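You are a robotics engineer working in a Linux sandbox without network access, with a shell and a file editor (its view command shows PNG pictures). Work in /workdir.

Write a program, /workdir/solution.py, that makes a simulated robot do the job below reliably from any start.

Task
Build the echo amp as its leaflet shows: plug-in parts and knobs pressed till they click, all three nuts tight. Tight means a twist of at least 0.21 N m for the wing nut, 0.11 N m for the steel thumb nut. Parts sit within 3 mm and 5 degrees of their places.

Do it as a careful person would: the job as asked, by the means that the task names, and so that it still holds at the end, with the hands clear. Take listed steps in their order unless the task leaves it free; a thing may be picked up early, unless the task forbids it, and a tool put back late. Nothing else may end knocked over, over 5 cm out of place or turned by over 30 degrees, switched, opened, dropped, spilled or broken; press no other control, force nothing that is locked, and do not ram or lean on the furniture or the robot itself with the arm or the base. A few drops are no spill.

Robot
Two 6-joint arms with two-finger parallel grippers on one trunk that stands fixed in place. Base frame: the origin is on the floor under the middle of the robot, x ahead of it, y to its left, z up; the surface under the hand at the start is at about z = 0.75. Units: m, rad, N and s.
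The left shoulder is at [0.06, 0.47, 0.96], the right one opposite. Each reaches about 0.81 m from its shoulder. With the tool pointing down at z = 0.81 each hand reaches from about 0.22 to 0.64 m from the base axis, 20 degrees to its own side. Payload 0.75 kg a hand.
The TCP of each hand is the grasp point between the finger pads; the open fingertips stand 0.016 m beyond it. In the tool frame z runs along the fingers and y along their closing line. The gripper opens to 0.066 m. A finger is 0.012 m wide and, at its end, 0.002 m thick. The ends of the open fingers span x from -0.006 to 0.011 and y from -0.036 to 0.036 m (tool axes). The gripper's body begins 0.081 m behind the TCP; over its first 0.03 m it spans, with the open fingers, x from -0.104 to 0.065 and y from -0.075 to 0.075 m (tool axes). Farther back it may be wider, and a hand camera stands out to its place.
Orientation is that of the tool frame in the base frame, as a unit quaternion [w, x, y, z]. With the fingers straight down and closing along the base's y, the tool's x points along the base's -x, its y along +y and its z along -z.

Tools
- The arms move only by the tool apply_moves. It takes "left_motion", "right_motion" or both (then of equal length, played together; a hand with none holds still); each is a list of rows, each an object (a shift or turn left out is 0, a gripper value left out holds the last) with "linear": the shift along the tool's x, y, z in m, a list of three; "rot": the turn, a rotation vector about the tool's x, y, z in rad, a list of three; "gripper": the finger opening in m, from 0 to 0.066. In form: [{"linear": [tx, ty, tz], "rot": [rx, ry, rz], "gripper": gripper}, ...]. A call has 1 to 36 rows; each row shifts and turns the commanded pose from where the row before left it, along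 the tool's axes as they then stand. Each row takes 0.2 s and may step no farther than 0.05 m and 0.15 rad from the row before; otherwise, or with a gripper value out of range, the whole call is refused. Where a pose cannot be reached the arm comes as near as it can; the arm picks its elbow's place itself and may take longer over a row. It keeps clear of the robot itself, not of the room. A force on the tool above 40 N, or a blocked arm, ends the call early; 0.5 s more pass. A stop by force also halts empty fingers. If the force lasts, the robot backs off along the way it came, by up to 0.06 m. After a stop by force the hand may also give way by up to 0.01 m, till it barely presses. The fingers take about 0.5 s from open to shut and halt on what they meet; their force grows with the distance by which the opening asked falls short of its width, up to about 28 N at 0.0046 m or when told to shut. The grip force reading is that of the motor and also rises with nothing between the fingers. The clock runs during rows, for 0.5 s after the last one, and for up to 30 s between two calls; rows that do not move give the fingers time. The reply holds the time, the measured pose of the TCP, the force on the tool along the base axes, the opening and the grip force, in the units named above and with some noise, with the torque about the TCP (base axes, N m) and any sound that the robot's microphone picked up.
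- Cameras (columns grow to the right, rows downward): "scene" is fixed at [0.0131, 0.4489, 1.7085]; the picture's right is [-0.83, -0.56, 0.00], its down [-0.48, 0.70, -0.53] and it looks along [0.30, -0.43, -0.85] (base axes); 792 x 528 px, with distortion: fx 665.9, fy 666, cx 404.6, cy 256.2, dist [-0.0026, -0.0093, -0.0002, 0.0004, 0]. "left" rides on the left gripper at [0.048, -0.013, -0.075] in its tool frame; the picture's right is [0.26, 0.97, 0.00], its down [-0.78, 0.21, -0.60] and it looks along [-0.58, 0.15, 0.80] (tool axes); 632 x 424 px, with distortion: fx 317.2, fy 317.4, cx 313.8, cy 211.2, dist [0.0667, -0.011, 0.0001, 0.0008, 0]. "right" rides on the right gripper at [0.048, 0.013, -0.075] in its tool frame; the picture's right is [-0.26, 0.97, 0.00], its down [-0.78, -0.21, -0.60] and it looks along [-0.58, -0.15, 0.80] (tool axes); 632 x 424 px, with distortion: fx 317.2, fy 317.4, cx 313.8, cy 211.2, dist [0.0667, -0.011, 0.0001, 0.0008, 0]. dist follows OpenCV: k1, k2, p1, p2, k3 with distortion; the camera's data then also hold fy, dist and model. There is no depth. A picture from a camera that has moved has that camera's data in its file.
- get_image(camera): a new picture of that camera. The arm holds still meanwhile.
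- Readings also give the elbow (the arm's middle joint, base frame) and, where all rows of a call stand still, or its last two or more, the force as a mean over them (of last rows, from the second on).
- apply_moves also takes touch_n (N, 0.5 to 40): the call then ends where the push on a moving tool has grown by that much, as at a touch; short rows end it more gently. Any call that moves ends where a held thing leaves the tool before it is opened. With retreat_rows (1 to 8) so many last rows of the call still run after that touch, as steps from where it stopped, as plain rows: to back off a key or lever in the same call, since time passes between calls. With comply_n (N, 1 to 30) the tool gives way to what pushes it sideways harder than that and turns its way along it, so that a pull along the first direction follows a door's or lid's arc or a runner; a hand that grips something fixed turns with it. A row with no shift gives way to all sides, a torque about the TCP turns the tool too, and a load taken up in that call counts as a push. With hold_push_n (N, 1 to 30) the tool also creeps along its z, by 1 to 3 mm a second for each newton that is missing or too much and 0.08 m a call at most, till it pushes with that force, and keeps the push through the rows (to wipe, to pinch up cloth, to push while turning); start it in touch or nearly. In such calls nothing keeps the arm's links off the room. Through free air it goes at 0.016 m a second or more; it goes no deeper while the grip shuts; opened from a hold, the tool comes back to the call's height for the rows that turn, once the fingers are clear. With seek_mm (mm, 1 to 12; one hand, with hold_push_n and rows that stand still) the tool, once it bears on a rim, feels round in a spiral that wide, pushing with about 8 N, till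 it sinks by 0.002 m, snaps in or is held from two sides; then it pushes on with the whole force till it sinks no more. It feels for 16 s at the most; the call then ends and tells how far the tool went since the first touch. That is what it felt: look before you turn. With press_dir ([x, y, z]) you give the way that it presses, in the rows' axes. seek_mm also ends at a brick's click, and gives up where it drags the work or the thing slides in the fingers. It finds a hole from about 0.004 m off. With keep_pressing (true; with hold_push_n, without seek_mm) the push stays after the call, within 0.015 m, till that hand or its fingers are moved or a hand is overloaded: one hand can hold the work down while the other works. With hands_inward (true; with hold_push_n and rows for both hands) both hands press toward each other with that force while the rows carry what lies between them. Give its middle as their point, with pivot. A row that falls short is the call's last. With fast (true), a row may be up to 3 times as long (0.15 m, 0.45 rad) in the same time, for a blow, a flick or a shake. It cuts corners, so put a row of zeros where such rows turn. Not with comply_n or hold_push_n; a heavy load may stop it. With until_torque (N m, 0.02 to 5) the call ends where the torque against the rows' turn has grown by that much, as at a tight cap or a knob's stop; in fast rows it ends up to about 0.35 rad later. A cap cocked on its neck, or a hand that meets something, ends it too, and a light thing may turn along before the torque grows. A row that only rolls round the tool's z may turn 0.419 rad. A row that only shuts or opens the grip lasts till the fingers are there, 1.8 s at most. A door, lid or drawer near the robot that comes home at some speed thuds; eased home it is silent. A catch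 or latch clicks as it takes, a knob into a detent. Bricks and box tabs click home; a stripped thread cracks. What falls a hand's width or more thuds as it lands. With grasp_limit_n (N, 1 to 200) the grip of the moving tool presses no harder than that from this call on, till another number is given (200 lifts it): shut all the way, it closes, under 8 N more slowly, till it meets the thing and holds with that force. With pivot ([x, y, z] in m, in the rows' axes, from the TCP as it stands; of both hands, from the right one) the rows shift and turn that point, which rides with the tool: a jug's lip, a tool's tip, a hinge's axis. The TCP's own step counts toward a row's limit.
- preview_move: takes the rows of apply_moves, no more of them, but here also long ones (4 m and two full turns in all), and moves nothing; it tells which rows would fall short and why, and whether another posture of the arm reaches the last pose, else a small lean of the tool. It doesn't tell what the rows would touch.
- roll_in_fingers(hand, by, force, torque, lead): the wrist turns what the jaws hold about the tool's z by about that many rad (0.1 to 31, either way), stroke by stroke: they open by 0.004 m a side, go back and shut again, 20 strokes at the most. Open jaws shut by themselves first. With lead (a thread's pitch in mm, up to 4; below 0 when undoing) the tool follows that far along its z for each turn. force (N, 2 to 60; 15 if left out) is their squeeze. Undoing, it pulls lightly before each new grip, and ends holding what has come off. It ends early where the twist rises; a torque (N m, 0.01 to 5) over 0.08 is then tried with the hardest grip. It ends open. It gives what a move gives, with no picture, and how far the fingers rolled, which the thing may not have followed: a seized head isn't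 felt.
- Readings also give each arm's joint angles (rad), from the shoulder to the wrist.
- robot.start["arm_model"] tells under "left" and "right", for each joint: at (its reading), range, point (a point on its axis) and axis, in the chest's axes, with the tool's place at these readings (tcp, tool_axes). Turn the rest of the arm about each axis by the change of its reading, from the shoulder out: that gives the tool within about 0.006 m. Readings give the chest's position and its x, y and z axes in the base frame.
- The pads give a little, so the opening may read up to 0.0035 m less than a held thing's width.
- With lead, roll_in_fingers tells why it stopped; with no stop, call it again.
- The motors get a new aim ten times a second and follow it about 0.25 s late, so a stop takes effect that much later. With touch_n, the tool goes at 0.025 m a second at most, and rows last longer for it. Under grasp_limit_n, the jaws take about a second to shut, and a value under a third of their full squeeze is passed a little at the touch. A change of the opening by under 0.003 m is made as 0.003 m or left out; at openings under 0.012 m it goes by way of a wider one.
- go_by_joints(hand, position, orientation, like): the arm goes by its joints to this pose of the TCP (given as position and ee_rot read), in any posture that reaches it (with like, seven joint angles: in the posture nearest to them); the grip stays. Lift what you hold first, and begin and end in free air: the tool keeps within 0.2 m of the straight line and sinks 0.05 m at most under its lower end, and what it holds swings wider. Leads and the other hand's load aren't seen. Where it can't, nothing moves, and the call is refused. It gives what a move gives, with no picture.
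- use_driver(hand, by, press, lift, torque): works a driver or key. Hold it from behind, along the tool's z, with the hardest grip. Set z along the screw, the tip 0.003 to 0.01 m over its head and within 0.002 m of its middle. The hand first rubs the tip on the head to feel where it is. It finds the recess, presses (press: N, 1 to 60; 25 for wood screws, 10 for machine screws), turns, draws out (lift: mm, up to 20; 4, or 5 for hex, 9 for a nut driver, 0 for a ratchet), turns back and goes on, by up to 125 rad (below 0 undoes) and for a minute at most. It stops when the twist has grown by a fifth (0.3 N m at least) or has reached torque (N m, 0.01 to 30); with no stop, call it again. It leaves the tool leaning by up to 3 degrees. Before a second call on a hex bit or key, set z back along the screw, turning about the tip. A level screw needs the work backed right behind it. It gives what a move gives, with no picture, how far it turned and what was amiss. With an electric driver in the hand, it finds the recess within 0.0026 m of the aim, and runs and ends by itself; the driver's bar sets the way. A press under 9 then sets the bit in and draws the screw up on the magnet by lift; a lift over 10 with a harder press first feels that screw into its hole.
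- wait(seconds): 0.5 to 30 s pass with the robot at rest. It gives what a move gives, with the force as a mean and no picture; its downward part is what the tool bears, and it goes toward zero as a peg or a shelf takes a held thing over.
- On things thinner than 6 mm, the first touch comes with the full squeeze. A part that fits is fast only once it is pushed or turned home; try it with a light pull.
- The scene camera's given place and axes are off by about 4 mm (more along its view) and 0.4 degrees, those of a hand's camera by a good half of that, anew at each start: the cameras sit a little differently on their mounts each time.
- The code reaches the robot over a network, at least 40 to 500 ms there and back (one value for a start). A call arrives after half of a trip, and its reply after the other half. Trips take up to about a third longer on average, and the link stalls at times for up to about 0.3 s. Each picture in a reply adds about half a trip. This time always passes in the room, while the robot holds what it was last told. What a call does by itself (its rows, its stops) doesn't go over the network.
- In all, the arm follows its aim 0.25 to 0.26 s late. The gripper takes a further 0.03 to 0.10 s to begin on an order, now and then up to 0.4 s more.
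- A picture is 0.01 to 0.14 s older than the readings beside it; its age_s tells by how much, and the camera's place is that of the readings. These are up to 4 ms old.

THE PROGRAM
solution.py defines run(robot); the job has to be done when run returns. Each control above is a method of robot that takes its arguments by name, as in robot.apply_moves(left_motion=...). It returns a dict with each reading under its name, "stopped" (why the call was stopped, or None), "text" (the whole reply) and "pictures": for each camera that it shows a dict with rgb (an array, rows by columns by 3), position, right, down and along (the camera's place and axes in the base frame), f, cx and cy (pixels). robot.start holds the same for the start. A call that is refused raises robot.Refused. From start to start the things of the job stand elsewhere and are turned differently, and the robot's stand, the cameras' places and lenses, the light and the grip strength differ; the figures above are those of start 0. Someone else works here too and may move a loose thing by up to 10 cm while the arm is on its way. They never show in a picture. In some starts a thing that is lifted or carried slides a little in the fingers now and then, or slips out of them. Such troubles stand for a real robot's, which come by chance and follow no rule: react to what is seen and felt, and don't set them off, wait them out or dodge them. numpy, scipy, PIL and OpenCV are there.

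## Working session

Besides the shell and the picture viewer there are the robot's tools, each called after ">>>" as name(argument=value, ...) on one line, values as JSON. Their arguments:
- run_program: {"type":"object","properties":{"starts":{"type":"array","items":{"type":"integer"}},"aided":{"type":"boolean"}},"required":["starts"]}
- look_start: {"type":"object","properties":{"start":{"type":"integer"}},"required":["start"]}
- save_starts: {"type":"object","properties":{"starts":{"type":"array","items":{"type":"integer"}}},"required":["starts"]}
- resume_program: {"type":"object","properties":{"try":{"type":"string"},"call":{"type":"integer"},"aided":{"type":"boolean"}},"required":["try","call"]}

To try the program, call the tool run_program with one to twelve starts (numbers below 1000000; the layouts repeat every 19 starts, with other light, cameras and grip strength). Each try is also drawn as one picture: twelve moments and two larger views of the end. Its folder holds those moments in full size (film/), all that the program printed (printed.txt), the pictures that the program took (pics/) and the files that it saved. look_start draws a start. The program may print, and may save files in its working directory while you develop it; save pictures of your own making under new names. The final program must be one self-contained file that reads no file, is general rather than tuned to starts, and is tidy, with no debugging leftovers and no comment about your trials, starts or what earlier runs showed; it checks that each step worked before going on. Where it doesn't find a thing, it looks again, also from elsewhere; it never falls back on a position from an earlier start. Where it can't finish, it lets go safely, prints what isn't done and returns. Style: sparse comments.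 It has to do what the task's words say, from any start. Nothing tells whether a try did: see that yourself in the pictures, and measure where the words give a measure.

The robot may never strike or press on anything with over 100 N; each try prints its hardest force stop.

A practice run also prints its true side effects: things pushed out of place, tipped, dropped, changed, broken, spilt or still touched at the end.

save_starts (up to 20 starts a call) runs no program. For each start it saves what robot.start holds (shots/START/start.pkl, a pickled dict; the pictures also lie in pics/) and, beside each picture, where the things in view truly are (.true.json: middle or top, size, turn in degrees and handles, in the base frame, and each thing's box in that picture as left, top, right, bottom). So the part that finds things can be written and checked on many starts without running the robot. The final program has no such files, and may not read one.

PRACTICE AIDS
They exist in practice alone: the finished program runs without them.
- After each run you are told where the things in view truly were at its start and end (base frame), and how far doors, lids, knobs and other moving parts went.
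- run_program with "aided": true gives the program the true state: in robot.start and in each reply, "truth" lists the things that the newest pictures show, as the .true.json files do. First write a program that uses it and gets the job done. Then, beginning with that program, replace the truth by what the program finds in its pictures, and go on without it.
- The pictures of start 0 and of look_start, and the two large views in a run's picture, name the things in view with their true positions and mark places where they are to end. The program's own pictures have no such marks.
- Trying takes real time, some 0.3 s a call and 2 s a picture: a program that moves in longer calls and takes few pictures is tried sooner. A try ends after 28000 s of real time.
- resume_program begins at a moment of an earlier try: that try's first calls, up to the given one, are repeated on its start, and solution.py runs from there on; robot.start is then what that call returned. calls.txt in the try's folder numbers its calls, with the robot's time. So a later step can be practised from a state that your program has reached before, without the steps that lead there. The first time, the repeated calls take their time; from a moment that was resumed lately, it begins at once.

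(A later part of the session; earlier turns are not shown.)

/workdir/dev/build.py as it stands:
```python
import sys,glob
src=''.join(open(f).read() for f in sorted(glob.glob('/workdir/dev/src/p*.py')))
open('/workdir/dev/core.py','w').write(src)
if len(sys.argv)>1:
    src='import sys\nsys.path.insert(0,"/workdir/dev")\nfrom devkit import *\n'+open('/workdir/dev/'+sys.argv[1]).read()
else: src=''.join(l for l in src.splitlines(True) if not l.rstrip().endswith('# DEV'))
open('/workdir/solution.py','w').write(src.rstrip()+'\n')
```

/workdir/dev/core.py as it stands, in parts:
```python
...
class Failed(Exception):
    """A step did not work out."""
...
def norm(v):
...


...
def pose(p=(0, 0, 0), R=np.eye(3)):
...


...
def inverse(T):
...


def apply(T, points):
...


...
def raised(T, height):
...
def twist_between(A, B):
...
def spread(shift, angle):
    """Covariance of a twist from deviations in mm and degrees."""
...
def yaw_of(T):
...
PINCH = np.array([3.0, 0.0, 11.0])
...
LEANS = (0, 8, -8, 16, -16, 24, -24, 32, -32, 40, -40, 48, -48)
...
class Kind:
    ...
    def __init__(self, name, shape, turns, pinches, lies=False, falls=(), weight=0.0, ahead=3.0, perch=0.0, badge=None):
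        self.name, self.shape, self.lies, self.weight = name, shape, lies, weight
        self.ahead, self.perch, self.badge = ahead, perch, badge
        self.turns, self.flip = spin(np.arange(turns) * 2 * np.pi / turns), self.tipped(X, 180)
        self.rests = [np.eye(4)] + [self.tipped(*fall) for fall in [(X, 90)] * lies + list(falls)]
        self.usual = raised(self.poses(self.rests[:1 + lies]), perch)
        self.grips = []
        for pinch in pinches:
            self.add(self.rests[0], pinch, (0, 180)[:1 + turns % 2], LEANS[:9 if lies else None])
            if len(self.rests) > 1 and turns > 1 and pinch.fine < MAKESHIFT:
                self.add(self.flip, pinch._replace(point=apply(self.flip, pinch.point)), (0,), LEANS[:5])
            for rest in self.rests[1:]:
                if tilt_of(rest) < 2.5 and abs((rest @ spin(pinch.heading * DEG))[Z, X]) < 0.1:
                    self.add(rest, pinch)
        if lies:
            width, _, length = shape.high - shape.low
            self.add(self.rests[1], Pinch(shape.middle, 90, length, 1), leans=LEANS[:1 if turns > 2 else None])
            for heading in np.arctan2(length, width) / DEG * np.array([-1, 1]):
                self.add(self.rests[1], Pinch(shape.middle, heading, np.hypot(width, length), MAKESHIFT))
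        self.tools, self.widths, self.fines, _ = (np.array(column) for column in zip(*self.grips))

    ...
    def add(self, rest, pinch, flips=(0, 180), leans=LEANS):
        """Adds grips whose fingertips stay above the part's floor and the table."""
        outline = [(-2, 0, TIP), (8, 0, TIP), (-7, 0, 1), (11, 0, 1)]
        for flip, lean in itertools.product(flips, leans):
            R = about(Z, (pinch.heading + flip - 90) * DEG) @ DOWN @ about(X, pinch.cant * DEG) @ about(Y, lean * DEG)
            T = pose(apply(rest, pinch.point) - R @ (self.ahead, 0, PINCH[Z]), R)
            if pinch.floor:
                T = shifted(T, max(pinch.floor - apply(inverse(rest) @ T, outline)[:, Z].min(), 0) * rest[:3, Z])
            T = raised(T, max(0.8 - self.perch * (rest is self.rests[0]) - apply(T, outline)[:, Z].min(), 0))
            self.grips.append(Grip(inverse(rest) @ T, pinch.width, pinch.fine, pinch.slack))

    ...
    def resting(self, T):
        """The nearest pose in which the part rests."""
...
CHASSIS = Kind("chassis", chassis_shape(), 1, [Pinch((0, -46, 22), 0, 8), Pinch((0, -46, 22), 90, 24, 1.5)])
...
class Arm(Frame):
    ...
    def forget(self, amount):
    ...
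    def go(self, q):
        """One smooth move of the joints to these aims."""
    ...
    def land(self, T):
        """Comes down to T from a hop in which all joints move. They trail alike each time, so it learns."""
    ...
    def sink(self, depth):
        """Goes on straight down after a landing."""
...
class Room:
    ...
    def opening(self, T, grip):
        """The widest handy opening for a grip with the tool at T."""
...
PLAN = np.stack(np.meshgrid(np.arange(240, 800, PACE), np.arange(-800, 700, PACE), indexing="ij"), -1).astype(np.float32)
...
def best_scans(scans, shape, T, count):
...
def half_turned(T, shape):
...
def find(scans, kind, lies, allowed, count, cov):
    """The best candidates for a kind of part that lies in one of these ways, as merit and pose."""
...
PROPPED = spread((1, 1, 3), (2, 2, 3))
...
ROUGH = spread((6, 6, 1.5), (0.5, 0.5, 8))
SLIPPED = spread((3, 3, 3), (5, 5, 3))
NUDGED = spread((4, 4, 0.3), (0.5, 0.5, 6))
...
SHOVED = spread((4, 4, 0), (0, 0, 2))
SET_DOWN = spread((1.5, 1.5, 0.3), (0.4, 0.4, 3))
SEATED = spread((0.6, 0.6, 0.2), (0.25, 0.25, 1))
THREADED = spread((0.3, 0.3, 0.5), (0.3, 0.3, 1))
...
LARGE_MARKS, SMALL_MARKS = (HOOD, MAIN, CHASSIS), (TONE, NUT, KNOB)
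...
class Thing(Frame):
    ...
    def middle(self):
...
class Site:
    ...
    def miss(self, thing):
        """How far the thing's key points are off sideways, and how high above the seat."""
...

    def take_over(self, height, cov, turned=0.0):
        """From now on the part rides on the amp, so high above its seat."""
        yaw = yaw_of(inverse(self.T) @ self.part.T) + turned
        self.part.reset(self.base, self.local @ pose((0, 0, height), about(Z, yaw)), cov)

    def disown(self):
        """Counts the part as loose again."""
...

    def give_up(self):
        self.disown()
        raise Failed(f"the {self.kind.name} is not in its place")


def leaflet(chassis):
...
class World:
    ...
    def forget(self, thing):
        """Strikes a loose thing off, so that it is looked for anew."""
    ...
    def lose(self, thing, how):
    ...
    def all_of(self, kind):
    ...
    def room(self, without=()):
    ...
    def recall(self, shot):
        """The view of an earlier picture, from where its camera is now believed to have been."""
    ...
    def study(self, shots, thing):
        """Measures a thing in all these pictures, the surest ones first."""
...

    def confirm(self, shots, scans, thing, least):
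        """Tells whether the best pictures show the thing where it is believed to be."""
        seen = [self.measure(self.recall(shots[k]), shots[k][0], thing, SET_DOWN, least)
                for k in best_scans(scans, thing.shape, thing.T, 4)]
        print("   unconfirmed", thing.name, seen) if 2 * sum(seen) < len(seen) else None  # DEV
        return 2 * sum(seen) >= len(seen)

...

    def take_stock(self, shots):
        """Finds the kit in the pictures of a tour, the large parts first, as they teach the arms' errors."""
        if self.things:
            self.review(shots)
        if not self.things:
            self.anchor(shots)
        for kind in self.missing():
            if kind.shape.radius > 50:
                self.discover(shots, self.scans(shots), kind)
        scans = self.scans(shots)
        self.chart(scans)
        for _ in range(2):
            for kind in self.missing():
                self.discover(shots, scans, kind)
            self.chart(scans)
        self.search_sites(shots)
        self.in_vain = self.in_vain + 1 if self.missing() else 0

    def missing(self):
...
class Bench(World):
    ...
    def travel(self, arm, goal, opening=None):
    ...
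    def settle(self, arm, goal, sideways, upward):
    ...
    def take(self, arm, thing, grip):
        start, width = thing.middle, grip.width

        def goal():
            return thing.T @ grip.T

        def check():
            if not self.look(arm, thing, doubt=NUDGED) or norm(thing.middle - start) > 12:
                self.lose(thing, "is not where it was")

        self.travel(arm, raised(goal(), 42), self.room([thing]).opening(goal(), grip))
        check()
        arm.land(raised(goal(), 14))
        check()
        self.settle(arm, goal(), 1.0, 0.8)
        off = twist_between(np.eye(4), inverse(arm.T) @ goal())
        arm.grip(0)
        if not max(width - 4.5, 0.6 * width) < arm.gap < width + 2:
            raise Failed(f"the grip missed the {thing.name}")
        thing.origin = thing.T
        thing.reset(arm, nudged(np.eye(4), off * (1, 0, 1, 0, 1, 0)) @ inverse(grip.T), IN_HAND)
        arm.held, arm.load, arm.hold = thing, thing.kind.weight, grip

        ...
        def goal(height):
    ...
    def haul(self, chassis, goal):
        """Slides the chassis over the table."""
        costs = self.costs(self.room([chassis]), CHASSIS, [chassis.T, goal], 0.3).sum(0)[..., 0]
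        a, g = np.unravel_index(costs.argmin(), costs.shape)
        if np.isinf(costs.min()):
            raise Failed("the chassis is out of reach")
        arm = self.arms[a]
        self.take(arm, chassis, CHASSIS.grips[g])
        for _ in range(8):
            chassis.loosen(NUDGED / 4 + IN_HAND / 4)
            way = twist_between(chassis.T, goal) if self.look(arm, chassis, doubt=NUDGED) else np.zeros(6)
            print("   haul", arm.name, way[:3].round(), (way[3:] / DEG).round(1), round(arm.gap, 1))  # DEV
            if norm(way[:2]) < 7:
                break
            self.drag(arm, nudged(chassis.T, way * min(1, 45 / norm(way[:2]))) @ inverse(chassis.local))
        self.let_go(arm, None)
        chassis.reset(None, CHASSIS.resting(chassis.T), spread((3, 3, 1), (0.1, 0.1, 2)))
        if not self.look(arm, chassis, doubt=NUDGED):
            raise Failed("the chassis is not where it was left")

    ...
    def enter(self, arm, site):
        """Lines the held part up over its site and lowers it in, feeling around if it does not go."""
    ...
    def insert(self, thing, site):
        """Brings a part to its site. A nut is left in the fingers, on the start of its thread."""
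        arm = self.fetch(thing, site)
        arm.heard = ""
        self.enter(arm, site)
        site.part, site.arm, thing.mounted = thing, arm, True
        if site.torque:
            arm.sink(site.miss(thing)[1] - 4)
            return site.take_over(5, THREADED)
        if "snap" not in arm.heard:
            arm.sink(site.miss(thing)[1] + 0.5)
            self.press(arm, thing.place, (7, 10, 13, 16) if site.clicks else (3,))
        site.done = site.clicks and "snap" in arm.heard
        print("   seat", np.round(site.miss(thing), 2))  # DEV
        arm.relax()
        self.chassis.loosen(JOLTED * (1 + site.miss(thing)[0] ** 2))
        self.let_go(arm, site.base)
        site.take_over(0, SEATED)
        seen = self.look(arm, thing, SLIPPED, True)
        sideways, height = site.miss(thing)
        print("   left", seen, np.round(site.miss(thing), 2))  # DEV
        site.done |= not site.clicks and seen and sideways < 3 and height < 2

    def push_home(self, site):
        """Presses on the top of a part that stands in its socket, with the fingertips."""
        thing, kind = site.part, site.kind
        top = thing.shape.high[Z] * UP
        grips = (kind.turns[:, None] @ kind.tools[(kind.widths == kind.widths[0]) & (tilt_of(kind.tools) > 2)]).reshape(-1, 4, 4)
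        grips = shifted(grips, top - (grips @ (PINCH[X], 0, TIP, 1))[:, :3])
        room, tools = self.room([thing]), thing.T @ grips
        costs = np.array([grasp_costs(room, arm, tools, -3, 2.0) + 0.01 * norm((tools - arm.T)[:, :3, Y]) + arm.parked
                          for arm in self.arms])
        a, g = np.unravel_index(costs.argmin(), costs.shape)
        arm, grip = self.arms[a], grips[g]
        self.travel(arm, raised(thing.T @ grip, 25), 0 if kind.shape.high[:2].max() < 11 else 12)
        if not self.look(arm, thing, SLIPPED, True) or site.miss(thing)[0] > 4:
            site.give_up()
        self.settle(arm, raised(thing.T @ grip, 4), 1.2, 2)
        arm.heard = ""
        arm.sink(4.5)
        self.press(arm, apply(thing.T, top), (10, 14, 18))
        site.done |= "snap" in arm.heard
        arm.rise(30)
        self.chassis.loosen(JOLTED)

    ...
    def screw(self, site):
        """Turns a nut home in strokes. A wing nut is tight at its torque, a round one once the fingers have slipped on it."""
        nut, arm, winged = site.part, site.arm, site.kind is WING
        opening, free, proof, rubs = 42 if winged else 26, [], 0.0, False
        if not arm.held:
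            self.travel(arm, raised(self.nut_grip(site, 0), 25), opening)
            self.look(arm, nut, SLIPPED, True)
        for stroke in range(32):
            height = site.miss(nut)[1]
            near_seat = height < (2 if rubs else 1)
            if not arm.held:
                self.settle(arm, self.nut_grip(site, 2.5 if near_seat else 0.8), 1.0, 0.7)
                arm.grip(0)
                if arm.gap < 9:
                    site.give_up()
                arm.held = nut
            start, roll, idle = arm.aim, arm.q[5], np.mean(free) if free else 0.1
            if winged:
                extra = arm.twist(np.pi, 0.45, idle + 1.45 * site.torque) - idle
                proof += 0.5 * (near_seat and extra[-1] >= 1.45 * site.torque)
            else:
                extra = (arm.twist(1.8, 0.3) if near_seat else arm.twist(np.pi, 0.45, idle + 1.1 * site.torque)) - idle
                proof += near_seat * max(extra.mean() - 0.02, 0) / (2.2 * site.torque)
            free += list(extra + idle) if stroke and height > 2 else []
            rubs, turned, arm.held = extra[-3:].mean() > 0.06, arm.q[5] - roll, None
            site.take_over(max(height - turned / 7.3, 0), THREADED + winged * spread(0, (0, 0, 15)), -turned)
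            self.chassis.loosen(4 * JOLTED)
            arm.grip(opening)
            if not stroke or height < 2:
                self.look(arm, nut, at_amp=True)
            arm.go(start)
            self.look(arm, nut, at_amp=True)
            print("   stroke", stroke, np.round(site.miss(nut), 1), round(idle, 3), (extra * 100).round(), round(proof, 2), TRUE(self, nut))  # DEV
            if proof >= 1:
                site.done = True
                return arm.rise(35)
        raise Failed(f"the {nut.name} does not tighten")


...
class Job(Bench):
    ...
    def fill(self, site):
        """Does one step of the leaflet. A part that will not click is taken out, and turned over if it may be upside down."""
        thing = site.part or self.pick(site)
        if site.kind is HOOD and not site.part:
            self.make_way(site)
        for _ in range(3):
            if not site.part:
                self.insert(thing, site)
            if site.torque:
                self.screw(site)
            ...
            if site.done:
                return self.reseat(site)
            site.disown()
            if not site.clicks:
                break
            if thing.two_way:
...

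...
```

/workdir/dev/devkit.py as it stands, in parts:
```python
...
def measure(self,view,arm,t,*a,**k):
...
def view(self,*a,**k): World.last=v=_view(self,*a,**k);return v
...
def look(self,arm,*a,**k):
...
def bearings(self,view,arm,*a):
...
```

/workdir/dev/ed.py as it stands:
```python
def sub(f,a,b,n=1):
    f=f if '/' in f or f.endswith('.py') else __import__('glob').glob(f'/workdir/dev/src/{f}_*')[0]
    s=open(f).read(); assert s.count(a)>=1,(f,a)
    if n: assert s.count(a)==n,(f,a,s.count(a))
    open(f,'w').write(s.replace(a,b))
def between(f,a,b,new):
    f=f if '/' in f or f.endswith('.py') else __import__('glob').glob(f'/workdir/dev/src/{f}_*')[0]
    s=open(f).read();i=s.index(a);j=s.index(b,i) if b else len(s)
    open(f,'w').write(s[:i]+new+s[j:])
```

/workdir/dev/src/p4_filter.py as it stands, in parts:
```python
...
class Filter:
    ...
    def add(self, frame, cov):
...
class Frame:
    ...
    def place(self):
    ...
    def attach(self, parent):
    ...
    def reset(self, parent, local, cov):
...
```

```bash
cd /workdir/dev; cat src/p5_arm.py; cat src/p6_room.py
```

```text
# ---------------------------------------------------------------- the arms

UPPER_ARM = np.array([59.55, 0.0, 300.0])
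FOREARM, HAND_LENGTH = 300.0, 199.7
LOWEST = np.array([-3.0, -1.7, 0.0, -3.0, 0.1, -3.0])
HIGHEST = np.array([3.0, 1.2, 3.05, 3.0, 2.17, 3.0])
STRETCH = norm(UPPER_ARM) + FOREARM
WOBBLE = spread(0.25, 0.06)
HOP = 12.0
SWAY = 0.02
# A joint trails its aim by the sag, and by the friction band against its motion.
SAG = np.array([0, -18, -8, 0, 0, 0]) * 1e-3
BAND = np.array([2.5, 14, 9, 5, 5, 4]) * 1e-3
STIFFNESS = np.array([43, 265, 106, 10.4, 37, 10.4]) * 1e3


def chain(q):
    """Tool poses from the shoulder for joint angles (..., 6), with the joints' points and axes."""
    waist = about(Z, q[..., 0])
    fore = waist @ about(Y, q[..., 1] + q[..., 2])
    rolled = fore @ about(Z, q[..., 3])
    hand = rolled @ about(Y, q[..., 4]) @ about(Z, q[..., 5])
    elbow = waist @ about(Y, q[..., 1]) @ UPPER_ARM
    wrist = elbow + FOREARM * fore[..., Z]
    points = np.stack([0 * elbow, 0 * elbow, elbow, wrist, wrist, wrist], -2)
    axes = np.stack([waist[..., Z], waist[..., Y], waist[..., Y], fore[..., Z], rolled[..., Y], hand[..., Z]], -2)
    return pose(wrist + HAND_LENGTH * hand[..., Z], hand), points, axes


def joints_for(T):
    """Joint angles for tool poses from the shoulder, and the reach to spare (below 0: out of reach)."""
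    wrist = T[..., :3, 3] - HAND_LENGTH * T[..., :3, Z]
    upper, bend = norm(UPPER_ARM), np.arctan2(UPPER_ARM[X], UPPER_ARM[Z])
    elbow = np.arccos(np.clip((norm(wrist) ** 2 - upper ** 2 - FOREARM ** 2) / (2 * upper * FOREARM), -1, 1))
    waist = np.arctan2(wrist[..., Y], wrist[..., X])
    shoulder = np.arctan2(norm(wrist[..., :2]), wrist[..., Z]) - bend
    shoulder = shoulder - np.arctan2(FOREARM * np.sin(elbow), upper + FOREARM * np.cos(elbow))
    M = np.swapaxes(about(Z, waist) @ about(Y, shoulder + elbow + bend), -1, -2) @ T[..., :3, :3]
    q = np.stack([waist, shoulder, elbow + bend, np.arctan2(M[..., 1, 2], M[..., 0, 2]),
                  np.arccos(np.clip(M[..., 2, 2], -1, 1)), np.arctan2(M[..., 2, 1], -M[..., 2, 0])], -1)
    return q, np.minimum(STRETCH - norm(wrist), 200 * np.minimum(q - LOWEST, HIGHEST - q).min(-1))


def camera_pose(picture):
    u, _, vt = np.linalg.svd(np.array([picture[k] for k in ("right", "down", "along")], float).T)
    return pose(1000 * np.array(picture["position"], float), u @ vt)


class Arm(Frame):
    """An arm as the frame of its tool. Its state: joint offsets, joint sag and what those leave unexplained."""

    def __init__(self, robot, kalman, name):
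        self.robot, self.kalman, self.name, self.parent = robot, kalman, name, None
        start = robot.start
        model, chest = start["arm_model"][name], 1000 * np.array(start["chest position"])
        self.shoulder = 1000 * np.array(model["point"][1]) + chest.round()
        self.signs = np.array([-1, 1, 1, -1, 1, -1]) if name == "left" else np.ones(6)
        self.state = np.zeros(18)
        sag = np.array([0, 0.08, 0.2, 0.5, 0.5, 0]) * DEG
        self.slot = kalman.add(self, block_diag(np.eye(6) * (1.5 * DEG) ** 2, np.diag(sag ** 2), WOBBLE))
        self.held, self.hold, self.load, self.opening, self.heard, self.parked = None, None, 0.0, 66.0, "", False
        self.read, self.q, self.lead, self.offset, self.gain = None, None, np.zeros(6), np.zeros(6), (1, 1, 1)
        self.take_in(start)
        self.read = pose(1000 * np.array(model["tcp"]) + chest.round(), Rotation.from_matrix(
            np.array(model["tool_axes"]).T).as_matrix())
        self.mount = inverse(self.read) @ camera_pose(start["pictures"][name])
        self.aim = self.exact_joints()
        self.camera = Frame(kalman, self, self.mount, spread(2.5, 0.25))
        self.refresh()

    def take_in(self, reply):
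        w, x, y, z = reply[f"{self.name}_ee_rot"]
        self.reply = reply
        self.q = np.array(reply[f"{self.name}_joint angles"])[[0, 1, 3, 4, 5, 6]] * self.signs
        self.gap = 1000 * reply[f"{self.name}_finger_gap"]
        self.force = np.array(reply[f"{self.name}_contact_force"])
        self.moved_to(pose(1000 * np.array(reply[f"{self.name}_position"]), Rotation.from_quat([x, y, z, w]).as_matrix()))

    def moved_to(self, read):
        if self.read is not None:
            step = twist_between(self.read, read)
            self.forget(norm(step[:3]) / 150 + norm(step[3:]) / 1.5)
        self.read = read
        self.refresh()

    def forget(self, amount):
        kept, last = np.exp(-amount), slice(self.slot.stop - 6, self.slot.stop)
        self.state[12:] *= kept
        self.kalman.cov[last] *= kept
        self.kalman.cov[:, last] *= kept
        self.kalman.cov[last, last] += (1 - kept ** 2) * WOBBLE

    def torques(self, q):
        T, points, axes = chain(q)
        masses = [(points[2], 9, 2), (points[3], 6, 3), (apply(T, (-20, 0, -85)), 6, 6), (T[:3, 3], self.load, 6)]
        return sum(weight / 1000 * (axes * np.cross(at - points, -UP)).sum(1) * (np.arange(6) < carriers)
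                   for at, weight, carriers in masses)

    def bend(self, q):
        return self.state[:6] + self.state[6:12] * self.torques(q)

    def twists(self, q):
        T, points, axes = chain(q)
        return np.c_[np.cross(axes, T[:3, 3] - points), axes].T

    def refresh(self):
        unread = inverse(chain(self.q)[0]) @ shifted(self.read, -self.shoulder)
        self.local = nudged(shifted(chain(self.q + self.bend(self.q))[0] @ unread, self.shoulder), self.state[12:])

    def jacobian(self):
        J, twists = np.zeros((6, len(self.kalman.cov))), self.twists(self.q + self.bend(self.q))
        J[:, self.slot] = np.c_[twists, twists * self.torques(self.q), np.eye(6)]
        return J

    def correct(self, step):
        self.state += step
        self.refresh()

    def exact_joints(self):
        """The joint readings, made finer by the pose reading."""
        weight = np.r_[np.full(3, 1 / 0.04), np.full(3, 1 / 6e-4)]
        J = self.twists(self.q) * weight[:, None]
        miss = twist_between(shifted(chain(self.q)[0], self.shoulder), self.read) * weight
        return self.q + np.linalg.solve(J.T @ J + np.eye(6) / 3e-4 ** 2, J.T @ miss)

    def spare_reach(self, T):
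        return joints_for(shifted(T, -self.shoulder))[1]

    def joints(self, T):
        """The joint readings at which the tool truly has this pose."""
        q = joints_for(shifted(nudged(T, -self.state[12:]), -self.shoulder))[0]
        return q - self.bend(q)

    def trail(self, motion):
        return SAG + BAND * np.tanh(motion / 0.006) + self.lean_on(self.load * UP, self.place)

    def call(self, control, **arguments):
        reply = getattr(self.robot, control)(**arguments)
        self.take_in(reply)
        self.heard += "".join(line for line in reply["text"].splitlines() if line.startswith("heard"))
        if reply["stopped"] or "out of reach" in reply["text"]:
            self.aim, self.lead = self.exact_joints(), np.zeros(6)
        if reply["stopped"]:
            raise (Overloaded if "force" in reply["stopped"] else Stopped)(reply["stopped"])

    def follow(self, path, opening=None):
        """Plays joint aims as rows; slowly near full stretch, where the joints' friction reads as a large force."""
        aims = [self.aim]
        for q in path:
            fine = chain(np.linspace(aims[-1], q, 21))[0]
            shift, swing = norm(np.diff(fine[:, :3, 3], axis=0)), norm(np.diff(fine[:, :3, :3], axis=0)).max(1)
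            length = max(20 * shift.max() / 46, 20 * swing.max() / 0.12, np.abs(q - aims[-1]).max() / 0.14)
            count = int(length / np.clip(min(q[2], aims[-1][2]) - 0.2, 0.45, 1) ** 2) + 1
            aims += list(np.linspace(aims[-1], q, count + 1)[1:])
        poses = chain(np.array(aims))[0]
        steps = [inverse(a) @ b for a, b in zip(poses, poses[1:])]
        self.opening = self.opening if opening is None else opening
        rows = [{"linear": (s[:3, 3] / 1000).tolist(), "rot": turn_vector(s[:3, :3]).tolist(),
                 "gripper": float(self.opening) / 1000} for s in steps]
        for k in range(0, len(rows), 36):
            self.aim = aims[min(k + 36, len(rows))]
            self.call("apply_moves", **{f"{self.name}_motion": rows[k:k + 36]})

    def grip(self, opening):
        try:
            self.follow([self.aim], opening)
        except Stopped:
            self.follow([self.aim], opening)

    def line(self, A, B, pace=25.0):
        """Joint angles along a straight way from one true pose to another."""
        step = twist_between(A, B)
        count = int(max(norm(step[:3]) / pace, norm(step[3:]) / 0.1)) + 1
        return [self.joints(nudged(A, step * (k + 1) / count)) for k in range(count)]

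    def go(self, q):
        """One smooth move of the joints to these aims."""
        T = shifted(chain(q)[0], self.shoulder)
        x, y, z, w = Rotation.from_matrix(T[:3, :3]).as_quat()
        before, self.aim = self.aim, q
        try:
            self.call("go_by_joints", hand=self.name, position=(T[:3, 3] / 1000).tolist(),
                      orientation=[w, x, y, z], like=np.insert(q * self.signs, 2, 0).tolist())
        except self.robot.Refused:
            self.aim = before
            self.follow([q, q])

    def reach(self, T):
        q = self.joints(T)
        self.go(q + self.lead + self.trail(q - self.exact_joints()))

    def land(self, T):
        """Comes down to T from a hop in which all joints move. They trail alike each time, so it learns."""
        q = self.joints(T)
        J = (lever(T[:3, 3], apply(T, PINCH)) @ self.twists(q))[:3]
        sway = np.r_[1, -np.linalg.solve(J[:, 1:4], J[:, 0]), 0, 2.5]
        size = self.held.shape.radius if self.held else 1
        up = self.joints(raised(T, HOP)) + SWAY * sway * min(1, 3.2 / np.abs(sway).max(), 80 / size)
        self.go(up + self.lead + self.trail(up - q))
        self.offset = self.lead + self.trail(q - up)
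        self.go(q + self.offset)
        self.lead = np.clip(self.lead + 0.5 * np.clip(q - self.exact_joints(), -0.006, 0.006), -0.012, 0.012)

    def sink(self, depth):
        """Goes on straight down after a landing."""
        q = self.aim - self.offset
        self.go(joints_for(raised(chain(q)[0], -depth))[0] + self.offset)

    def lean_on(self, force, point):
        """Leads the joints so that the tool, where it stands, bears on this point with this force."""
        wrench = np.r_[force, np.cross(point - self.place, force)]
        return self.twists(self.q).T @ wrench / STIFFNESS

    def relax(self):
        self.go(self.exact_joints() + SAG)

    def rise(self, height):
        start, short = self.T, 0.0
        for _ in range(int(height / 40) + 4):
            if self.place[Z] > start[Z, 3] + height - 3:
                return
            part = min(height, self.place[Z] - start[Z, 3] + 40)
            self.reach(raised(start, part + short))
            short = np.clip(short + start[Z, 3] + part - self.place[Z], 0, 15)

    def twist(self, angle, pace, limit=np.inf):
        """Rolls in steps, by this angle or up to a torque. The joint is a spring: its lag tells the torque at each step."""
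        start, turned, torques = self.aim, 0.0, [0.0]
        angle = min(angle, HIGHEST[5] - start[5])
        while turned < angle and torques[-1] < limit:
            turned = min(turned + (pace if torques[-1] < 0.7 * limit else 0.13), angle)
            self.go(start + turned * np.eye(6)[5])
            torques.append((self.aim - self.exact_joints())[5] * STIFFNESS[5] / 1000)
        return np.array(torques[1:])

    def picture(self):
        picture = self.robot.get_image(camera=self.name)["pictures"][self.name]
        self.moved_to(camera_pose(picture) @ inverse(self.mount))
        return picture


# ---------------------------------------------------------------- room to move

def skin(near, far, pace):
    """Points on the sides of a frustum between two rectangles (z, x from, x to, y from, y to)."""
    points = []
    for z, x0, x1, y0, y1 in np.linspace(near, far, int(abs(far[0] - near[0]) / pace) + 2):
        points += [(x, y, z) for x in np.linspace(x0, x1, int((x1 - x0) / pace) + 2) for y in (y0, y1)]
        points += [(x, y, z) for y in np.linspace(y0, y1, int((y1 - y0) / pace) + 2)[1:-1] for x in (x0, x1)]
    return np.array(points)


def block(x0, x1, y0, y1, z0, z1, pace=11):
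    axes = [np.linspace(a, b, int((b - a) / pace) + 2) for a, b in ((x0, x1), (y0, y1))]
    return np.r_[[(x, y, z1) for x in axes[0] for y in axes[1]], skin((z0, x0, x1, y0, y1), (z1, x0, x1, y0, y1), 22)]


TIP_POINTS = skin((16, -3, 9, 0, 2.3), (-15, -13, 16, 0, 15.5), 3.5)
SHANK_POINTS = np.r_[skin(FINGER[1], FINGER[2], 7), skin(FINGER[2], FINGER[3], 12)]
BODY_POINTS = np.r_[block(-20, 32, -75, 75, -110, -78), block(40, 66, -27, 27, -95, -68),
                    block(-104, -60, -22, 22, -135, -88), block(-40, 40, -40, 40, -230, -110, 40)]
BODY_CORNERS = BODY_POINTS[ConvexHull(BODY_POINTS).vertices]
TRUNK_X = 150
TIGHT, EASY, WIDE = (1, 3, 7), (4, 8, 14), (14, 14, 22)


class Room:
    """A height map of the table and what stands on it, also grown sideways by some margins."""

    CORNER, SIZE = np.array([100, -900]), (850, 1700)

    def __init__(self, ground, bodies):
        self.maps = {0: ground.copy()}
        self.maps[0][:TRUNK_X - self.CORNER[X]] = 1100
        for shape, T in bodies:
            for hull in shape.hulls:
                self.stamp(self.maps[0], apply(T, hull))
        grown = self.maps[0]
        for margin in range(1, max(WIDE) + 1):
            grown = cv2.dilate(grown, cv2.getStructuringElement(cv2.MORPH_CROSS if margin % 2 == 0 else cv2.MORPH_RECT, (3, 3)))
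            if margin in TIGHT + EASY + WIDE:
                self.maps[margin] = grown

    @classmethod
    def stamp(cls, heights, points):
        cells = np.clip((points[:, :2] - cls.CORNER).round().astype(np.int32), 0, np.array(cls.SIZE) - 1)
        low, high = cells.min(0), cells.max(0) + 1
        mask = np.zeros(high - low, np.uint8)
        cv2.fillConvexPoly(mask, cv2.convexHull(np.ascontiguousarray((cells - low)[:, ::-1])), 1)
        patch = heights[low[0]:high[0], low[1]:high[1]]
        np.maximum(patch, mask * np.float32(points[:, Z].max()), out=patch)

    @classmethod
    def cells(cls, points):
        return tuple(np.clip((points[..., k] - cls.CORNER[k] + 0.5).astype(np.int32), 0, cls.SIZE[k] - 1) for k in (X, Y))

    def above(self, poses, points, margin):
        """For each pose, how far the lowest of its points stays above the map."""
        batches = (placed(np.float32(poses[k:k + 200]), np.float32(points)) for k in range(0, len(poses), 200))
        return np.concatenate([(batch[..., Z] - self.maps[margin][self.cells(batch)]).min(1) for batch in batches])

    def clearance(self, poses, opening, margins):
        """For each tool pose, how far the hand could still sink."""
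        least = self.above(poses, BODY_POINTS, margins[2]) - margins[2]
        for side in (-1, 1):
            fingers = shifted(poses, side * np.reshape(opening, (-1, 1)) / 2 * poses[:, :3, Y])
            for points, margin, spare in ((TIP_POINTS, margins[0], -1.5), (SHANK_POINTS, margins[1], margins[1])):
                least = np.minimum(least, self.above(fingers, points * (1, side, 1), margin) - spare)
        return least

    def free_radius(self, points):
        """How far these points are from the nearest thing or table edge."""
        radii = cv2.distanceTransform((self.maps[0] == TABLE_Z).astype(np.uint8), cv2.DIST_L2, 3)
        return radii[self.cells(points)]

    def opening(self, T, grip):
        """The widest handy opening for a grip with the tool at T."""
        for slack, margins in ((9, EASY), (7, EASY), (5, EASY), (5, TIGHT), (4, TIGHT), (3, TIGHT)):
            opening = opening_for(grip.width, min(slack, grip.slack))
            if self.clearance(T[None], opening, margins)[0] >= 0:
                break
        return opening


def opening_for(width, slack):
    return np.minimum(66.0, width + 2 * slack)


def grasp_costs(room, arm, poses, widths, lean_cost):
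    """How awkward each tool pose is for this arm; infinite where it is out of reach or room."""
    shape, poses = poses.shape[:-2], poses.reshape(-1, 4, 4)
    widths, lean = np.broadcast_to(widths, shape).ravel(), np.pi - tilt_of(poses)
    cost = np.full(len(poses), np.inf)
    left = np.nonzero((lean < 56 * DEG) & (np.abs(poses[:, Z, Y]) < 0.15))[0]
    left = left[(poses[left, X, :3] @ BODY_CORNERS.T).min(1) + poses[left, X, 3] > TRUNK_X + 25]
    spare = np.minimum(arm.spare_reach(poses[left]), arm.spare_reach(raised(poses[left], 40)) + 2)
    left, spare = left[spare > 14], spare[spare > 14]
    cost[left] = lean_cost * (lean[left] / (16 * DEG)) ** 2 + 2 * np.maximum(1 - spare / 50, 0) ** 2
    for slack, margins, fine in ((7, EASY, 1.0), (4, EASY, 2.0), (3, TIGHT, np.inf)):
        if len(left):
            left = left[room.clearance(poses[left], opening_for(widths[left], slack), margins) < 0]
            cost[left] += fine
    return cost.reshape(shape)


def hoisted(arm, T, height, drawn_in):
    """T lifted to a height and drawn toward the shoulder as far as the reach asks, or farther."""
    T = raised(T, max(height - T[Z, 3], 0))
    wrist = apply(T, (0, 0, -HAND_LENGTH)) - arm.shoulder
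    most = np.sqrt(max((STRETCH - 22) ** 2 - wrist[Z] ** 2, 1)) - drawn_in
    return shifted(T, -np.r_[unit(wrist[:2]), 0] * max(norm(wrist[:2]) - most, 0))


def route(room, arm, goal, opening, cargo):
    """Joint angles that lead to the goal over everything; cargo holds points of what the hand carries."""
    start, best = arm.T, (-np.inf, None)
    ways = itertools.product((825, 855, 890, 930, 980, 1040), (0, 60, 130, 200), (0, 60, 130, 200))
    for height, first_in, last_in in sorted(ways, key=lambda way: way[0] + (way[1] + way[2]) / 4):
        A, B = hoisted(arm, start, height, first_in), hoisted(arm, goal, height, last_in)
        if min(arm.spare_reach(A), arm.spare_reach(B)) < -10:
            continue
        a, b = arm.joints(A), arm.joints(B)
        path = arm.line(start, A) + list(np.linspace(a, b, int(np.abs(b - a).max() / 0.04) + 2)) + arm.line(B, goal)
        poses = shifted(chain(np.array(path) + arm.bend(a))[0], arm.shoulder)
        away = np.minimum(*(np.maximum(norm((poses - end)[:, :2, 3]), 100 * norm((poses - end)[:, :3, :3]).max(1))
                            for end in (start, goal)))
        off_table = len(cargo) and poses[:, X, 3].min() < min(start[X, 3], goal[X, 3], TABLE_EDGE + 20) - 8
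        spare = -5.0 if off_table else np.inf
        for chosen, margins, rise in ((away > 20, WIDE, 22), ((away > 6) & (away <= 20), EASY, 8)):
            if chosen.any() and spare > best[0]:
                spare = min(spare, room.clearance(poses[chosen], opening, margins).min() - rise)
                if len(cargo):
                    spare = min(spare, room.above(poses[chosen], cargo, margins[1]).min() - rise)
        if spare > best[0]:
            best = spare, arm.line(start, A, 40) + [a, b] + arm.line(B, goal, 40)
        if spare > 0:
            break
    if best[0] < -15:
        raise Failed("no free way for the arm")
    return best[1]
```

```bash
cd /workdir/dev; cat > _p.py <<'EOF'
from ed import *
# 1 screw
sub('p9','opening, free, proof, rubs = 42 if winged else 26, [], 0.0, False','opening, free, proof, rubs = 48 if winged else 34, [], 0.0, False')
sub('p9','''            self.look(arm, nut, SLIPPED, True)
        for stroke''','''            if not self.look(arm, nut, SLIPPED, True) and self.amp_seen:
                site.disown()
                self.lose(nut, "is not on its thread")
        for stroke''')
sub('p9','''                if arm.gap < 9:
                    site.give_up()
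                arm.held = nut
''','''                if arm.gap < 9:
                    raise Failed(f"the grip missed the {nut.name}")
                arm.held = nut
            nut.attach(arm)
''')
sub('p9','THREADED + winged * spread(0, (0, 0, 15)), -turned)','THREADED + winged * spread(0, (0, 0, 15)))')
sub('p9','''            arm.go(start)
            self.look(arm, nut, at_amp=True)
''','''            arm.go(start)
            if not self.look(arm, nut, at_amp=True) and not self.amp_seen:
                raise Failed("the amp is not where it was")
''')
sub('p8','''    def take_over(self, height, cov, turned=0.0):
        """From now on the part rides on the amp, so high above its seat."""
        yaw = yaw_of(inverse(self.T) @ self.part.T) + turned
''','''    def take_over(self, height, cov):
        """From now on the part rides on the amp, so high above its seat."""
        yaw = yaw_of(inverse(self.T) @ self.part.T)
''')
sub('p8','''
    def give_up(self):
        self.disown()
        raise Failed(f"the {self.kind.name} is not in its place")
''','')
sub('p9','''            site.give_up()
        self.settle(arm, raised(thing.T @ grip, 4)''','''            site.disown()
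            raise Failed(f"the {thing.name} is not in its socket")
        self.settle(arm, raised(thing.T @ grip, 4)''')
# 2 search_sites
sub('p9','''        arm.heard = ""
        self.enter(arm, site)
        site.part, site.arm, thing.mounted = thing, arm, True
''','''        site.arm, arm.heard = arm, ""
        self.enter(arm, site)
        site.part, thing.mounted = thing, True
''')
between('p8','    def confirm(','    def take_stock','''    def confirm(self, shots, scans, thing, least=0.6):
        """Tells whether the best pictures show the thing where it is believed to be."""
        seen = [self.measure(self.recall(shots[k]), shots[k][0], thing, SHOVED if thing.mounted else SET_DOWN, least)
                for k in best_scans(scans, thing.shape, thing.T, 4)]
        print("   unconfirmed", thing.name, seen) if 2 * sum(seen) < len(seen) else None  # DEV
        return 2 * sum(seen) >= len(seen)

    def track_down(self, shots, scans, mark):
        """Finds the amp again by one of its parts, after it has been shoved."""
        chassis, before = self.chassis, self.chassis.T
        for _, T in find(scans, mark.kind, mark.kind.usual, norm(PLAN - mark.middle[:2]) < 200, 3, PROPPED + ROUGH):
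            T = T if T[:3, X] @ before[:3, X] > 0 else half_turned(T, mark.shape)
            chassis.reset(None, CHASSIS.resting(T @ inverse(mark.T) @ chassis.T), HAULED)
            self.study(shots, mark)
            if self.confirm(shots, scans, mark):
                return
        chassis.reset(None, before, HAULED)

    def review(self, shots):
        """Makes sure of the amp, and forgets the loose things that are no longer where they were."""
        for shot in shots:
            self.bearings(self.recall(shot), shot[0])
        loose, scans = self.loose(), self.scans(shots, self.things)
        mark = next(mark for kind in LARGE_MARKS for mark in self.all_of(kind) if mark.mounted)
        if not self.confirm(shots, scans, mark):
            if len(loose) == len(self.things) - 1:
                return self.things.clear()
            self.track_down(shots, scans, mark)
        scans = self.scans(shots, loose)
        for thing in loose:
            if not self.confirm(shots, scans, thing):
                self.forget(thing)

    def search_sites(self, shots):
        """Looks whether lost parts stand at the sites that they were brought to."""
        for site in self.sites:
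            if site.arm and not site.part and site.kind in self.missing():
                thing = self.add(site.kind, raised(site.T, 3 * (site.torque > 0)), spread((1, 1, 3), (1, 1, 10)))
                if self.confirm(shots, self.scans(shots, self.things), thing, 0.7) and site.miss(thing)[0] < 3:
                    site.part, thing.mounted = thing, True
                    site.done = not (site.clicks or site.torque) and site.miss(thing)[1] < 2
                    thing.attach(site.base)
                else:
                    self.things.remove(thing)

''')
sub('p8','SEATED = spread(','HAULED = spread((3, 3, 1), (0.1, 0.1, 2))\nSEATED = spread(')
sub('p9','CHASSIS.resting(chassis.T), spread((3, 3, 1), (0.1, 0.1, 2)))','CHASSIS.resting(chassis.T), HAULED)')
# 4 mirrored pinch
sub('p2','self.add(self.flip, pinch._replace(point=apply(self.flip, pinch.point)), (0,), LEANS[:5])','self.add(self.flip, pinch, (0,), LEANS[:5])')
sub('p2','''            T = pose(apply(rest, pinch.point) - R @ (self.ahead, 0, PINCH[Z]), R)
            if pinch.floor:
''','''            from_below = R[:, Z] @ rest[:3, Z] > 0.1
            point = apply(self.flip, pinch.point) if from_below else pinch.point
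            T = pose(apply(rest, point) - R @ (self.ahead, 0, PINCH[Z]), R)
            if pinch.floor and from_below:
                continue
            if pinch.floor:
''')
# 5, 6 take
between('p9','        def check():\n            if not self.look(arm, thing, doubt=NUDGED) or','        off = twist_between(np.eye(4), inverse(arm.T) @ goal())','''        def check(least):
            if not self.measure(self.view(arm), arm, thing, NUDGED, least) or norm(thing.middle - start) > 12:
                self.lose(thing, "is not where it was")

        self.travel(arm, raised(goal(), 42), self.room([thing]).opening(goal(), grip))
        check(0.55)
        arm.land(raised(goal(), 14))
        check(0.42)
        if arm.opening < width + 11 and width < 50:
            self.settle(arm, raised(goal(), 7), 0.8, 1.5)
            arm.sink(arm.place[Z] - goal()[Z, 3])
            print("   tight", thing.name, (arm.place - goal()[:3, 3]).round(1))  # DEV
        else:
            self.settle(arm, goal(), 1.0, 0.8)
''')
EOF
python3 _p.py && python3 build.py e16.py && cat e16.py && cat devkit.py && cat src/p4_filter.py
```

```text
def run(robot): drive(robot)
import pickle,os,json,time,glob,io
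import core
from core import *
np.set_printoptions(legacy="1.25",precision=2,suppress=True,linewidth=170)
KINDS={k.name:k for k in vars(core).values() if isinstance(k,Kind)}
ALIAS={'amplifier chassis':'chassis','amplifier hood':'hood','steel thumb nut':'thumb nut','flat fuse':'fuse','blue player module':'blue module','red radio module':'red module'}
def kind_of(n):
    n=ALIAS.get(n,n)
    return KINDS.get(n) or (KNOB if 'knob' in n else None)
def truth_pose(t):
    k=kind_of(t['name']);R=about(Z,t['yaw']*DEG)
    if t['tilt']>45: R=R@about(X,np.pi/2)
    return pose(np.array(t['centre'])*1000-R@k.shape.middle,R)
def from_truth(b,truth):
    for t in truth:
        k=kind_of(t['name'])
        if k is None: print('unknown',t['name']);continue
        T=truth_pose(t)
        if abs(T[2,3]-750)<2.5 and t['tilt']<45 or k is CHASSIS: T[2,3]=750
        b.add(k,T,np.diag(np.r_[1,1,2 if k is CHASSIS else .3,.3*DEG,.3*DEG,1*DEG]**2))
NV=[0]
def snap(b,view,arm,tag=''):
    os.makedirs('views',exist_ok=True)
    pickle.dump(dict(tag=tag,hand=arm.name,pic=view.picture,camera=view.camera,tool=arm.T,gap=arm.gap,time=arm.reply['time'],
        things=[(t.name,t.T,getattr(t.parent,'name',None)) for t in b.things],truth=b.robot.truth),open(f'views/{NV[0]:03d}.pkl','wb'));NV[0]+=1
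_vi=View.__init__
def vi(self,picture,*a,**k): _vi(self,picture,*a,**k);self.picture=picture
View.__init__=vi
_measure=World.measure;TXT=[]
def measure(self,view,arm,t,*a,**k):
    before=inverse(arm.camera.T)@t.T;t.fit=None
    ok=_measure(self,view,arm,t,*a,**k)
    d=twist_between(arm.camera.T@before,t.T)
    if t.fit and t.fit.count: TXT.append(f"|{t.name[:5]}{'' if ok else ' NO'} {t.fit.share:.2f}/{t.fit.count} {norm(d[:3]):.1f} {norm(d[3:])/DEG:.1f}")
    return ok
World.measure=measure
_view=World.view
def view(self,*a,**k): World.last=v=_view(self,*a,**k);return v
World.view=view
_look=World.look
def look(self,arm,*a,**k):
    TXT.clear();ok=_look(self,arm,*a,**k)
    print(f'  v{NV[0]} {arm.name[0]}'+''.join(TXT));snap(self,World.last,arm)
    return ok
World.look=look
_bear=World.bearings
def bearings(self,view,arm,*a):
    import sys
    if sys._getframe(1).f_code.co_name!='lift': return _bear(self,view,arm,*a)
    TXT.clear();ok=_bear(self,view,arm);print(f'  v{NV[0]} {arm.name[0]}'+''.join(TXT));snap(self,view,arm);return ok
World.bearings=bearings
def note(self,view,arm,txt): print(f'  v{NV[0]} {arm.name[0]}',txt);snap(self,view,arm)
World.note=note
class P(pickle.Pickler):
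    def persistent_id(s,o):
        if o is s.robot: return 'robot'
        if isinstance(o,Kind): return 'K'+o.name
        if isinstance(o,Shape):
            for k in KINDS.values():
                if k.shape is o: return 'S'+k.name
class U(pickle.Unpickler):
    def persistent_load(s,p): return s.robot if p=='robot' else KINDS[p[1:]] if p[0]=='K' else KINDS[p[1:]].shape
def save(b,name):
    for t in b.things: t.fit=None
    with open(name+'.state','wb') as f: p=P(f);p.robot=b.robot;p.dump(b)
    print('SAVED',name,'call',b.robot.calls,'t',max(a.reply['time'] for a in b.arms))
def restore(robot,path):
    with open(path,'rb') as f: u=U(f);u.robot=robot;return u.load()
class Counting:
    def __init__(s,robot,calls=0): s._r=robot;s.calls=calls;s.start=robot.start;s.Refused=robot.Refused;s.verbose=False;s.truth=None
    def __getattr__(s,n):
        f=getattr(s._r,n)
        def g(**k):
            s.calls+=1
            try: r=f(**k)
            except s.Refused as e: print('    REFUSED',s.calls,n,e,np.round(k.get('like',0),2));raise
            if r.get('truth'): s.truth=r['truth']
            extra=[l for l in r['text'].split('\n') if l and not l.startswith(('time','left_','right_','chest','truth','stops so far','stopped in','left joints allow','right joints allow'))] if n!='get_image' else []
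            if r.get('stopped') or extra: print(f'    #{s.calls} {n[:2]} t={r.get("time")}',(r.get("stopped") or '')[:90],[l[:150] for l in extra if not l.startswith('stopped (')])
            return r
        return g
def st(arm,goal=None,tag=''):
    s=f'  {tag} t={arm.reply["time"]} p={arm.place.round(1)} gap={arm.gap:.1f} gf={arm.reply[arm.name+"_gripper_force"]} F={arm.force} tq={arm.reply[arm.name+"_torque"]} lag={((arm.aim-arm.exact_joints())*1e3).round(0)}'
    if goal is not None: e=twist_between(goal,arm.T);s+=f' err={e[:3].round(1)} {(e[3:]/DEG).round(1)}'
    print(s)
_call=Arm.call
def call(self,control,**k):
    try: _call(self,control,**k)
    finally:
        r=self.reply
        with open('joints.log','ab') as f: pickle.dump(dict(hand=self.name,control=control,aim=self.aim.copy(),q=self.exact_joints(),F=self.force,tq=np.array(r[self.name+'_torque']),stop=r['stopped'],t=r['time'],T=self.T,held=getattr(self.held,'name',None),gap=self.gap),f)
Arm.call=call
def resume(robot,run,name,calls):
    robot=Counting(robot,calls);b=restore(robot,glob.glob(f'/workdir/runs/{run}*/{name}.state')[0]);return robot,b
def one(b,k,i=0): return b.all_of(k)[i]
def rel(thing,site,tag=''):
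    L=inverse(site)@thing.T;print(f'  {tag} rel {L[:3,3].round(2)} rot {(turn_vector(L[:3,:3])/DEG).round(1)}')
class Dummy:
    calls=0;Refused=Exception
def offline(run,name): return restore(Dummy(),glob.glob(f'/workdir/runs/{run}*/{name}.state')[0])
def why(b,thing,T,arms=None,top=4):
    k=thing.kind;room=b.room([thing]);rows=[]
    for arm in arms or b.arms:
        for g,(G,w) in enumerate(zip(k.tools,k.widths)):
            P=T@k.turns@G;c=grasp_costs(room,arm,P,w,1.);sp=np.minimum(arm.spare_reach(P),arm.spare_reach(raised(P,40))+2);o=opening_for(w,3)
            for i in range(len(P)):
                p=P[i:i+1]
                if sp[i]>-10 and tilt_of(p[0])>124*DEG and abs(p[0,2,1])<.15:
                    cl=[room.above(p,BODY_POINTS,7)[0]-7]+[room.above(p,np.r_[x+(0,o/2,0),(x+(0,o/2,0))*(1,-1,1)],m)[0] for x,m in((TIP_POINTS,1),(SHANK_POINTS,3))]
                    rows.append((min(min(cl),sp[i]-14),f'     {arm.name[0]} g{g} w{w} lean {180-tilt_of(p[0])/DEG:.0f} cost {c[i]:.1f} spare {sp[i]:.0f} body/tip/shank {np.round(cl)}'))
    for _,r in sorted(rows,reverse=True)[:top]: print(r)
def wall(b,x): Room.stamp(b.ground,np.array([(xx,y,1500) for xx in (x,950) for y in (-900,800)]))

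_plan=Bench.plan
def plan(self,thing,site):
    t0=time.time();arm,g,tu,stop=r=_plan(self,thing,site);G=thing.T@tu@thing.kind.tools[g]
    print('PLAN',thing.name,arm.name,'grip',g,thing.kind.widths[g],'tilt',round(180-tilt_of(G)/DEG),'at',thing.place.round(),'stop',None if stop is None else (stop[:3,3].round(),round(tilt_of(stop)/DEG)),f'cost {self.total:.1f} {time.time()-t0:.1f}s');return r
Bench.plan=plan

def keep(self,shots):
    pack=lambda p: dict(p,rgb=cv2.imencode('.png',p['rgb'])[1])
    start=dict(self.robot.start);start['pictures']={k:pack(p) for k,p in start['pictures'].items()}
    log=[dict(hand=a.name,reply={k:v for k,v in r.items() if k not in('pictures','text')},pic=pack(p),truth=[]) for a,r,p in shots]
    pickle.dump((start,log),open(f'tour{self.tours}.pkl','wb'))
Job.keep=keep

import sys,traceback,builtins
OUT=sys.stdout;SUM=[];NS=[0]
def where(e): return ' < '.join(f'{f.name}:{f.lineno}' for f in traceback.extract_tb(e.__traceback__)[::-1] if f.filename.endswith('core.py'))
_fill=Job.fill
def fill(self,site):
    i=self.sites.index(site)+2;save(self,f's{i}_{NS[0]}');print('=====',i,site.kind.name);self.step=i;_fill(self,site)
Job.fill=fill
_work=Job.work
def work(self):
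    try:
        if getattr(self,'skip',False):
            self.skip=False
            for site in self.undone(): self.fill(site)
        else: _work(self)
    except Exception as e:
        NS[0]+=1;print('\nFAIL',repr(e),where(e));SUM.append(f'#{self.robot.calls} v{NV[0]} s{getattr(self,"step",0)} {str(e)[:55]} [{where(e)[:40]}]');save(self,f'f{NS[0]}')
        if NS[0]>=Job.most: raise KeyError('enough')
        raise
Job.work=work;Job.most=7
_mr=Job.make_room
def make_room(self): print();save(self,f's1_{NS[0]}');_mr(self)
Job.make_room=make_room
def drive(robot,state=None,skip=True):
    t=time.time();sys.stdout=open('log.txt','w',buffering=1)
    try:
        if state: robot,b=resume(robot,*state);b.skip=skip;b.measure_fingers=lambda *a:None
        else: b=Job(Counting(robot))
        if state:
            del b.measure_fingers;Job.measure_fingers=lambda *a:None
            if not skip:
                for arm in b.arms:
                    if not arm.parked: b.free(arm)
        b.build()
        for arm in b.arms: b.park(arm)
    except Exception as e: SUM.append('CRASH '+repr(e)[:80]+where(e)[:60])
    finally: sys.stdout=OUT
    print('\n'.join(SUM[-7:]));print('undone',len(b.undone()),'wall',round((time.time()-t)/60),'cpu',round(time.process_time()))
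def TRUE(b,thing):
    c=[t for t in b.robot.truth or [] if kind_of(t['name']) is thing.kind]
    if not c: return ''
    t=min(c,key=lambda t:norm(np.array(t['centre'])*1000-thing.middle));return f"T z{t['centre'][2]*1000:.1f} y{t['yaw']:.0f}"
core.TRUE=TRUE
# ---------------------------------------------------------------- knowing where things are

class Filter:
    """One Kalman filter over the errors of the arms and the poses of all things."""

    def __init__(self):
        self.cov, self.frames = np.zeros((0, 0)), []

    def add(self, frame, cov):
        start = len(self.cov)
        self.cov = block_diag(self.cov, cov)
        self.frames.append(frame)
        return slice(start, len(self.cov))

    def doubt(self, H):
        return H @ self.cov @ H.T

    def update(self, H, info, pull):
        """Takes in a measurement of H @ state, given as information matrix and vector."""
        cross = self.cov @ H.T
        gain = cross @ np.linalg.inv(np.eye(len(H)) + info @ H @ cross)
        self.cov = self.cov - gain @ info @ cross.T
        self.cov = (self.cov + self.cov.T) / 2
        step = gain @ pull
        for frame in self.frames:
            frame.correct(step[frame.slot])

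    def remap(self, slot, rows, noise):
        """The state in slot becomes rows @ state, plus noise."""
        F = np.eye(len(self.cov))
        F[slot] = rows
        self.cov = F @ self.cov @ F.T
        self.cov[slot, slot] += noise


class Frame:
    """A pose that rides on a parent frame, or stands in the room."""

    def __init__(self, kalman, parent, local, cov):
        self.kalman, self.parent, self.local = kalman, parent, local
        self.slot = kalman.add(self, cov)

    @property
    def T(self):
        return self.parent.T @ self.local if self.parent else self.local

    @property
    def place(self):
        return self.T[:3, 3]

    def axes(self):
        return np.kron(np.eye(2), self.parent.T[:3, :3] if self.parent else np.eye(3))

    def jacobian(self):
        J = np.zeros((6, len(self.kalman.cov)))
        if self.parent:
            J = lever(self.parent.place, self.place) @ self.parent.jacobian()
        J[:, self.slot] += self.axes()
        return J

    def against(self, other, point=None):
        """How the state moves this frame as seen from the other: a twist about point, in room axes."""
        point = self.place if point is None else point
        J = lever(self.place, point) @ self.jacobian()
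        return J - lever(other.place, point) @ other.jacobian() if other else J

    def correct(self, step):
        self.local = nudged(self.local, step)

    def attach(self, parent):
        rows, T = self.against(parent), self.T
        self.parent, self.local = parent, inverse(parent.T) @ T if parent else T
        self.kalman.remap(self.slot, self.axes().T @ rows, 0)

    def reset(self, parent, local, cov):
        self.parent, self.local = parent, local
        self.kalman.remap(self.slot, 0, cov)

    def loosen(self, cov):
        """Adds doubt, given in room axes."""
        self.kalman.cov[self.slot, self.slot] += self.axes().T @ cov @ self.axes()
```

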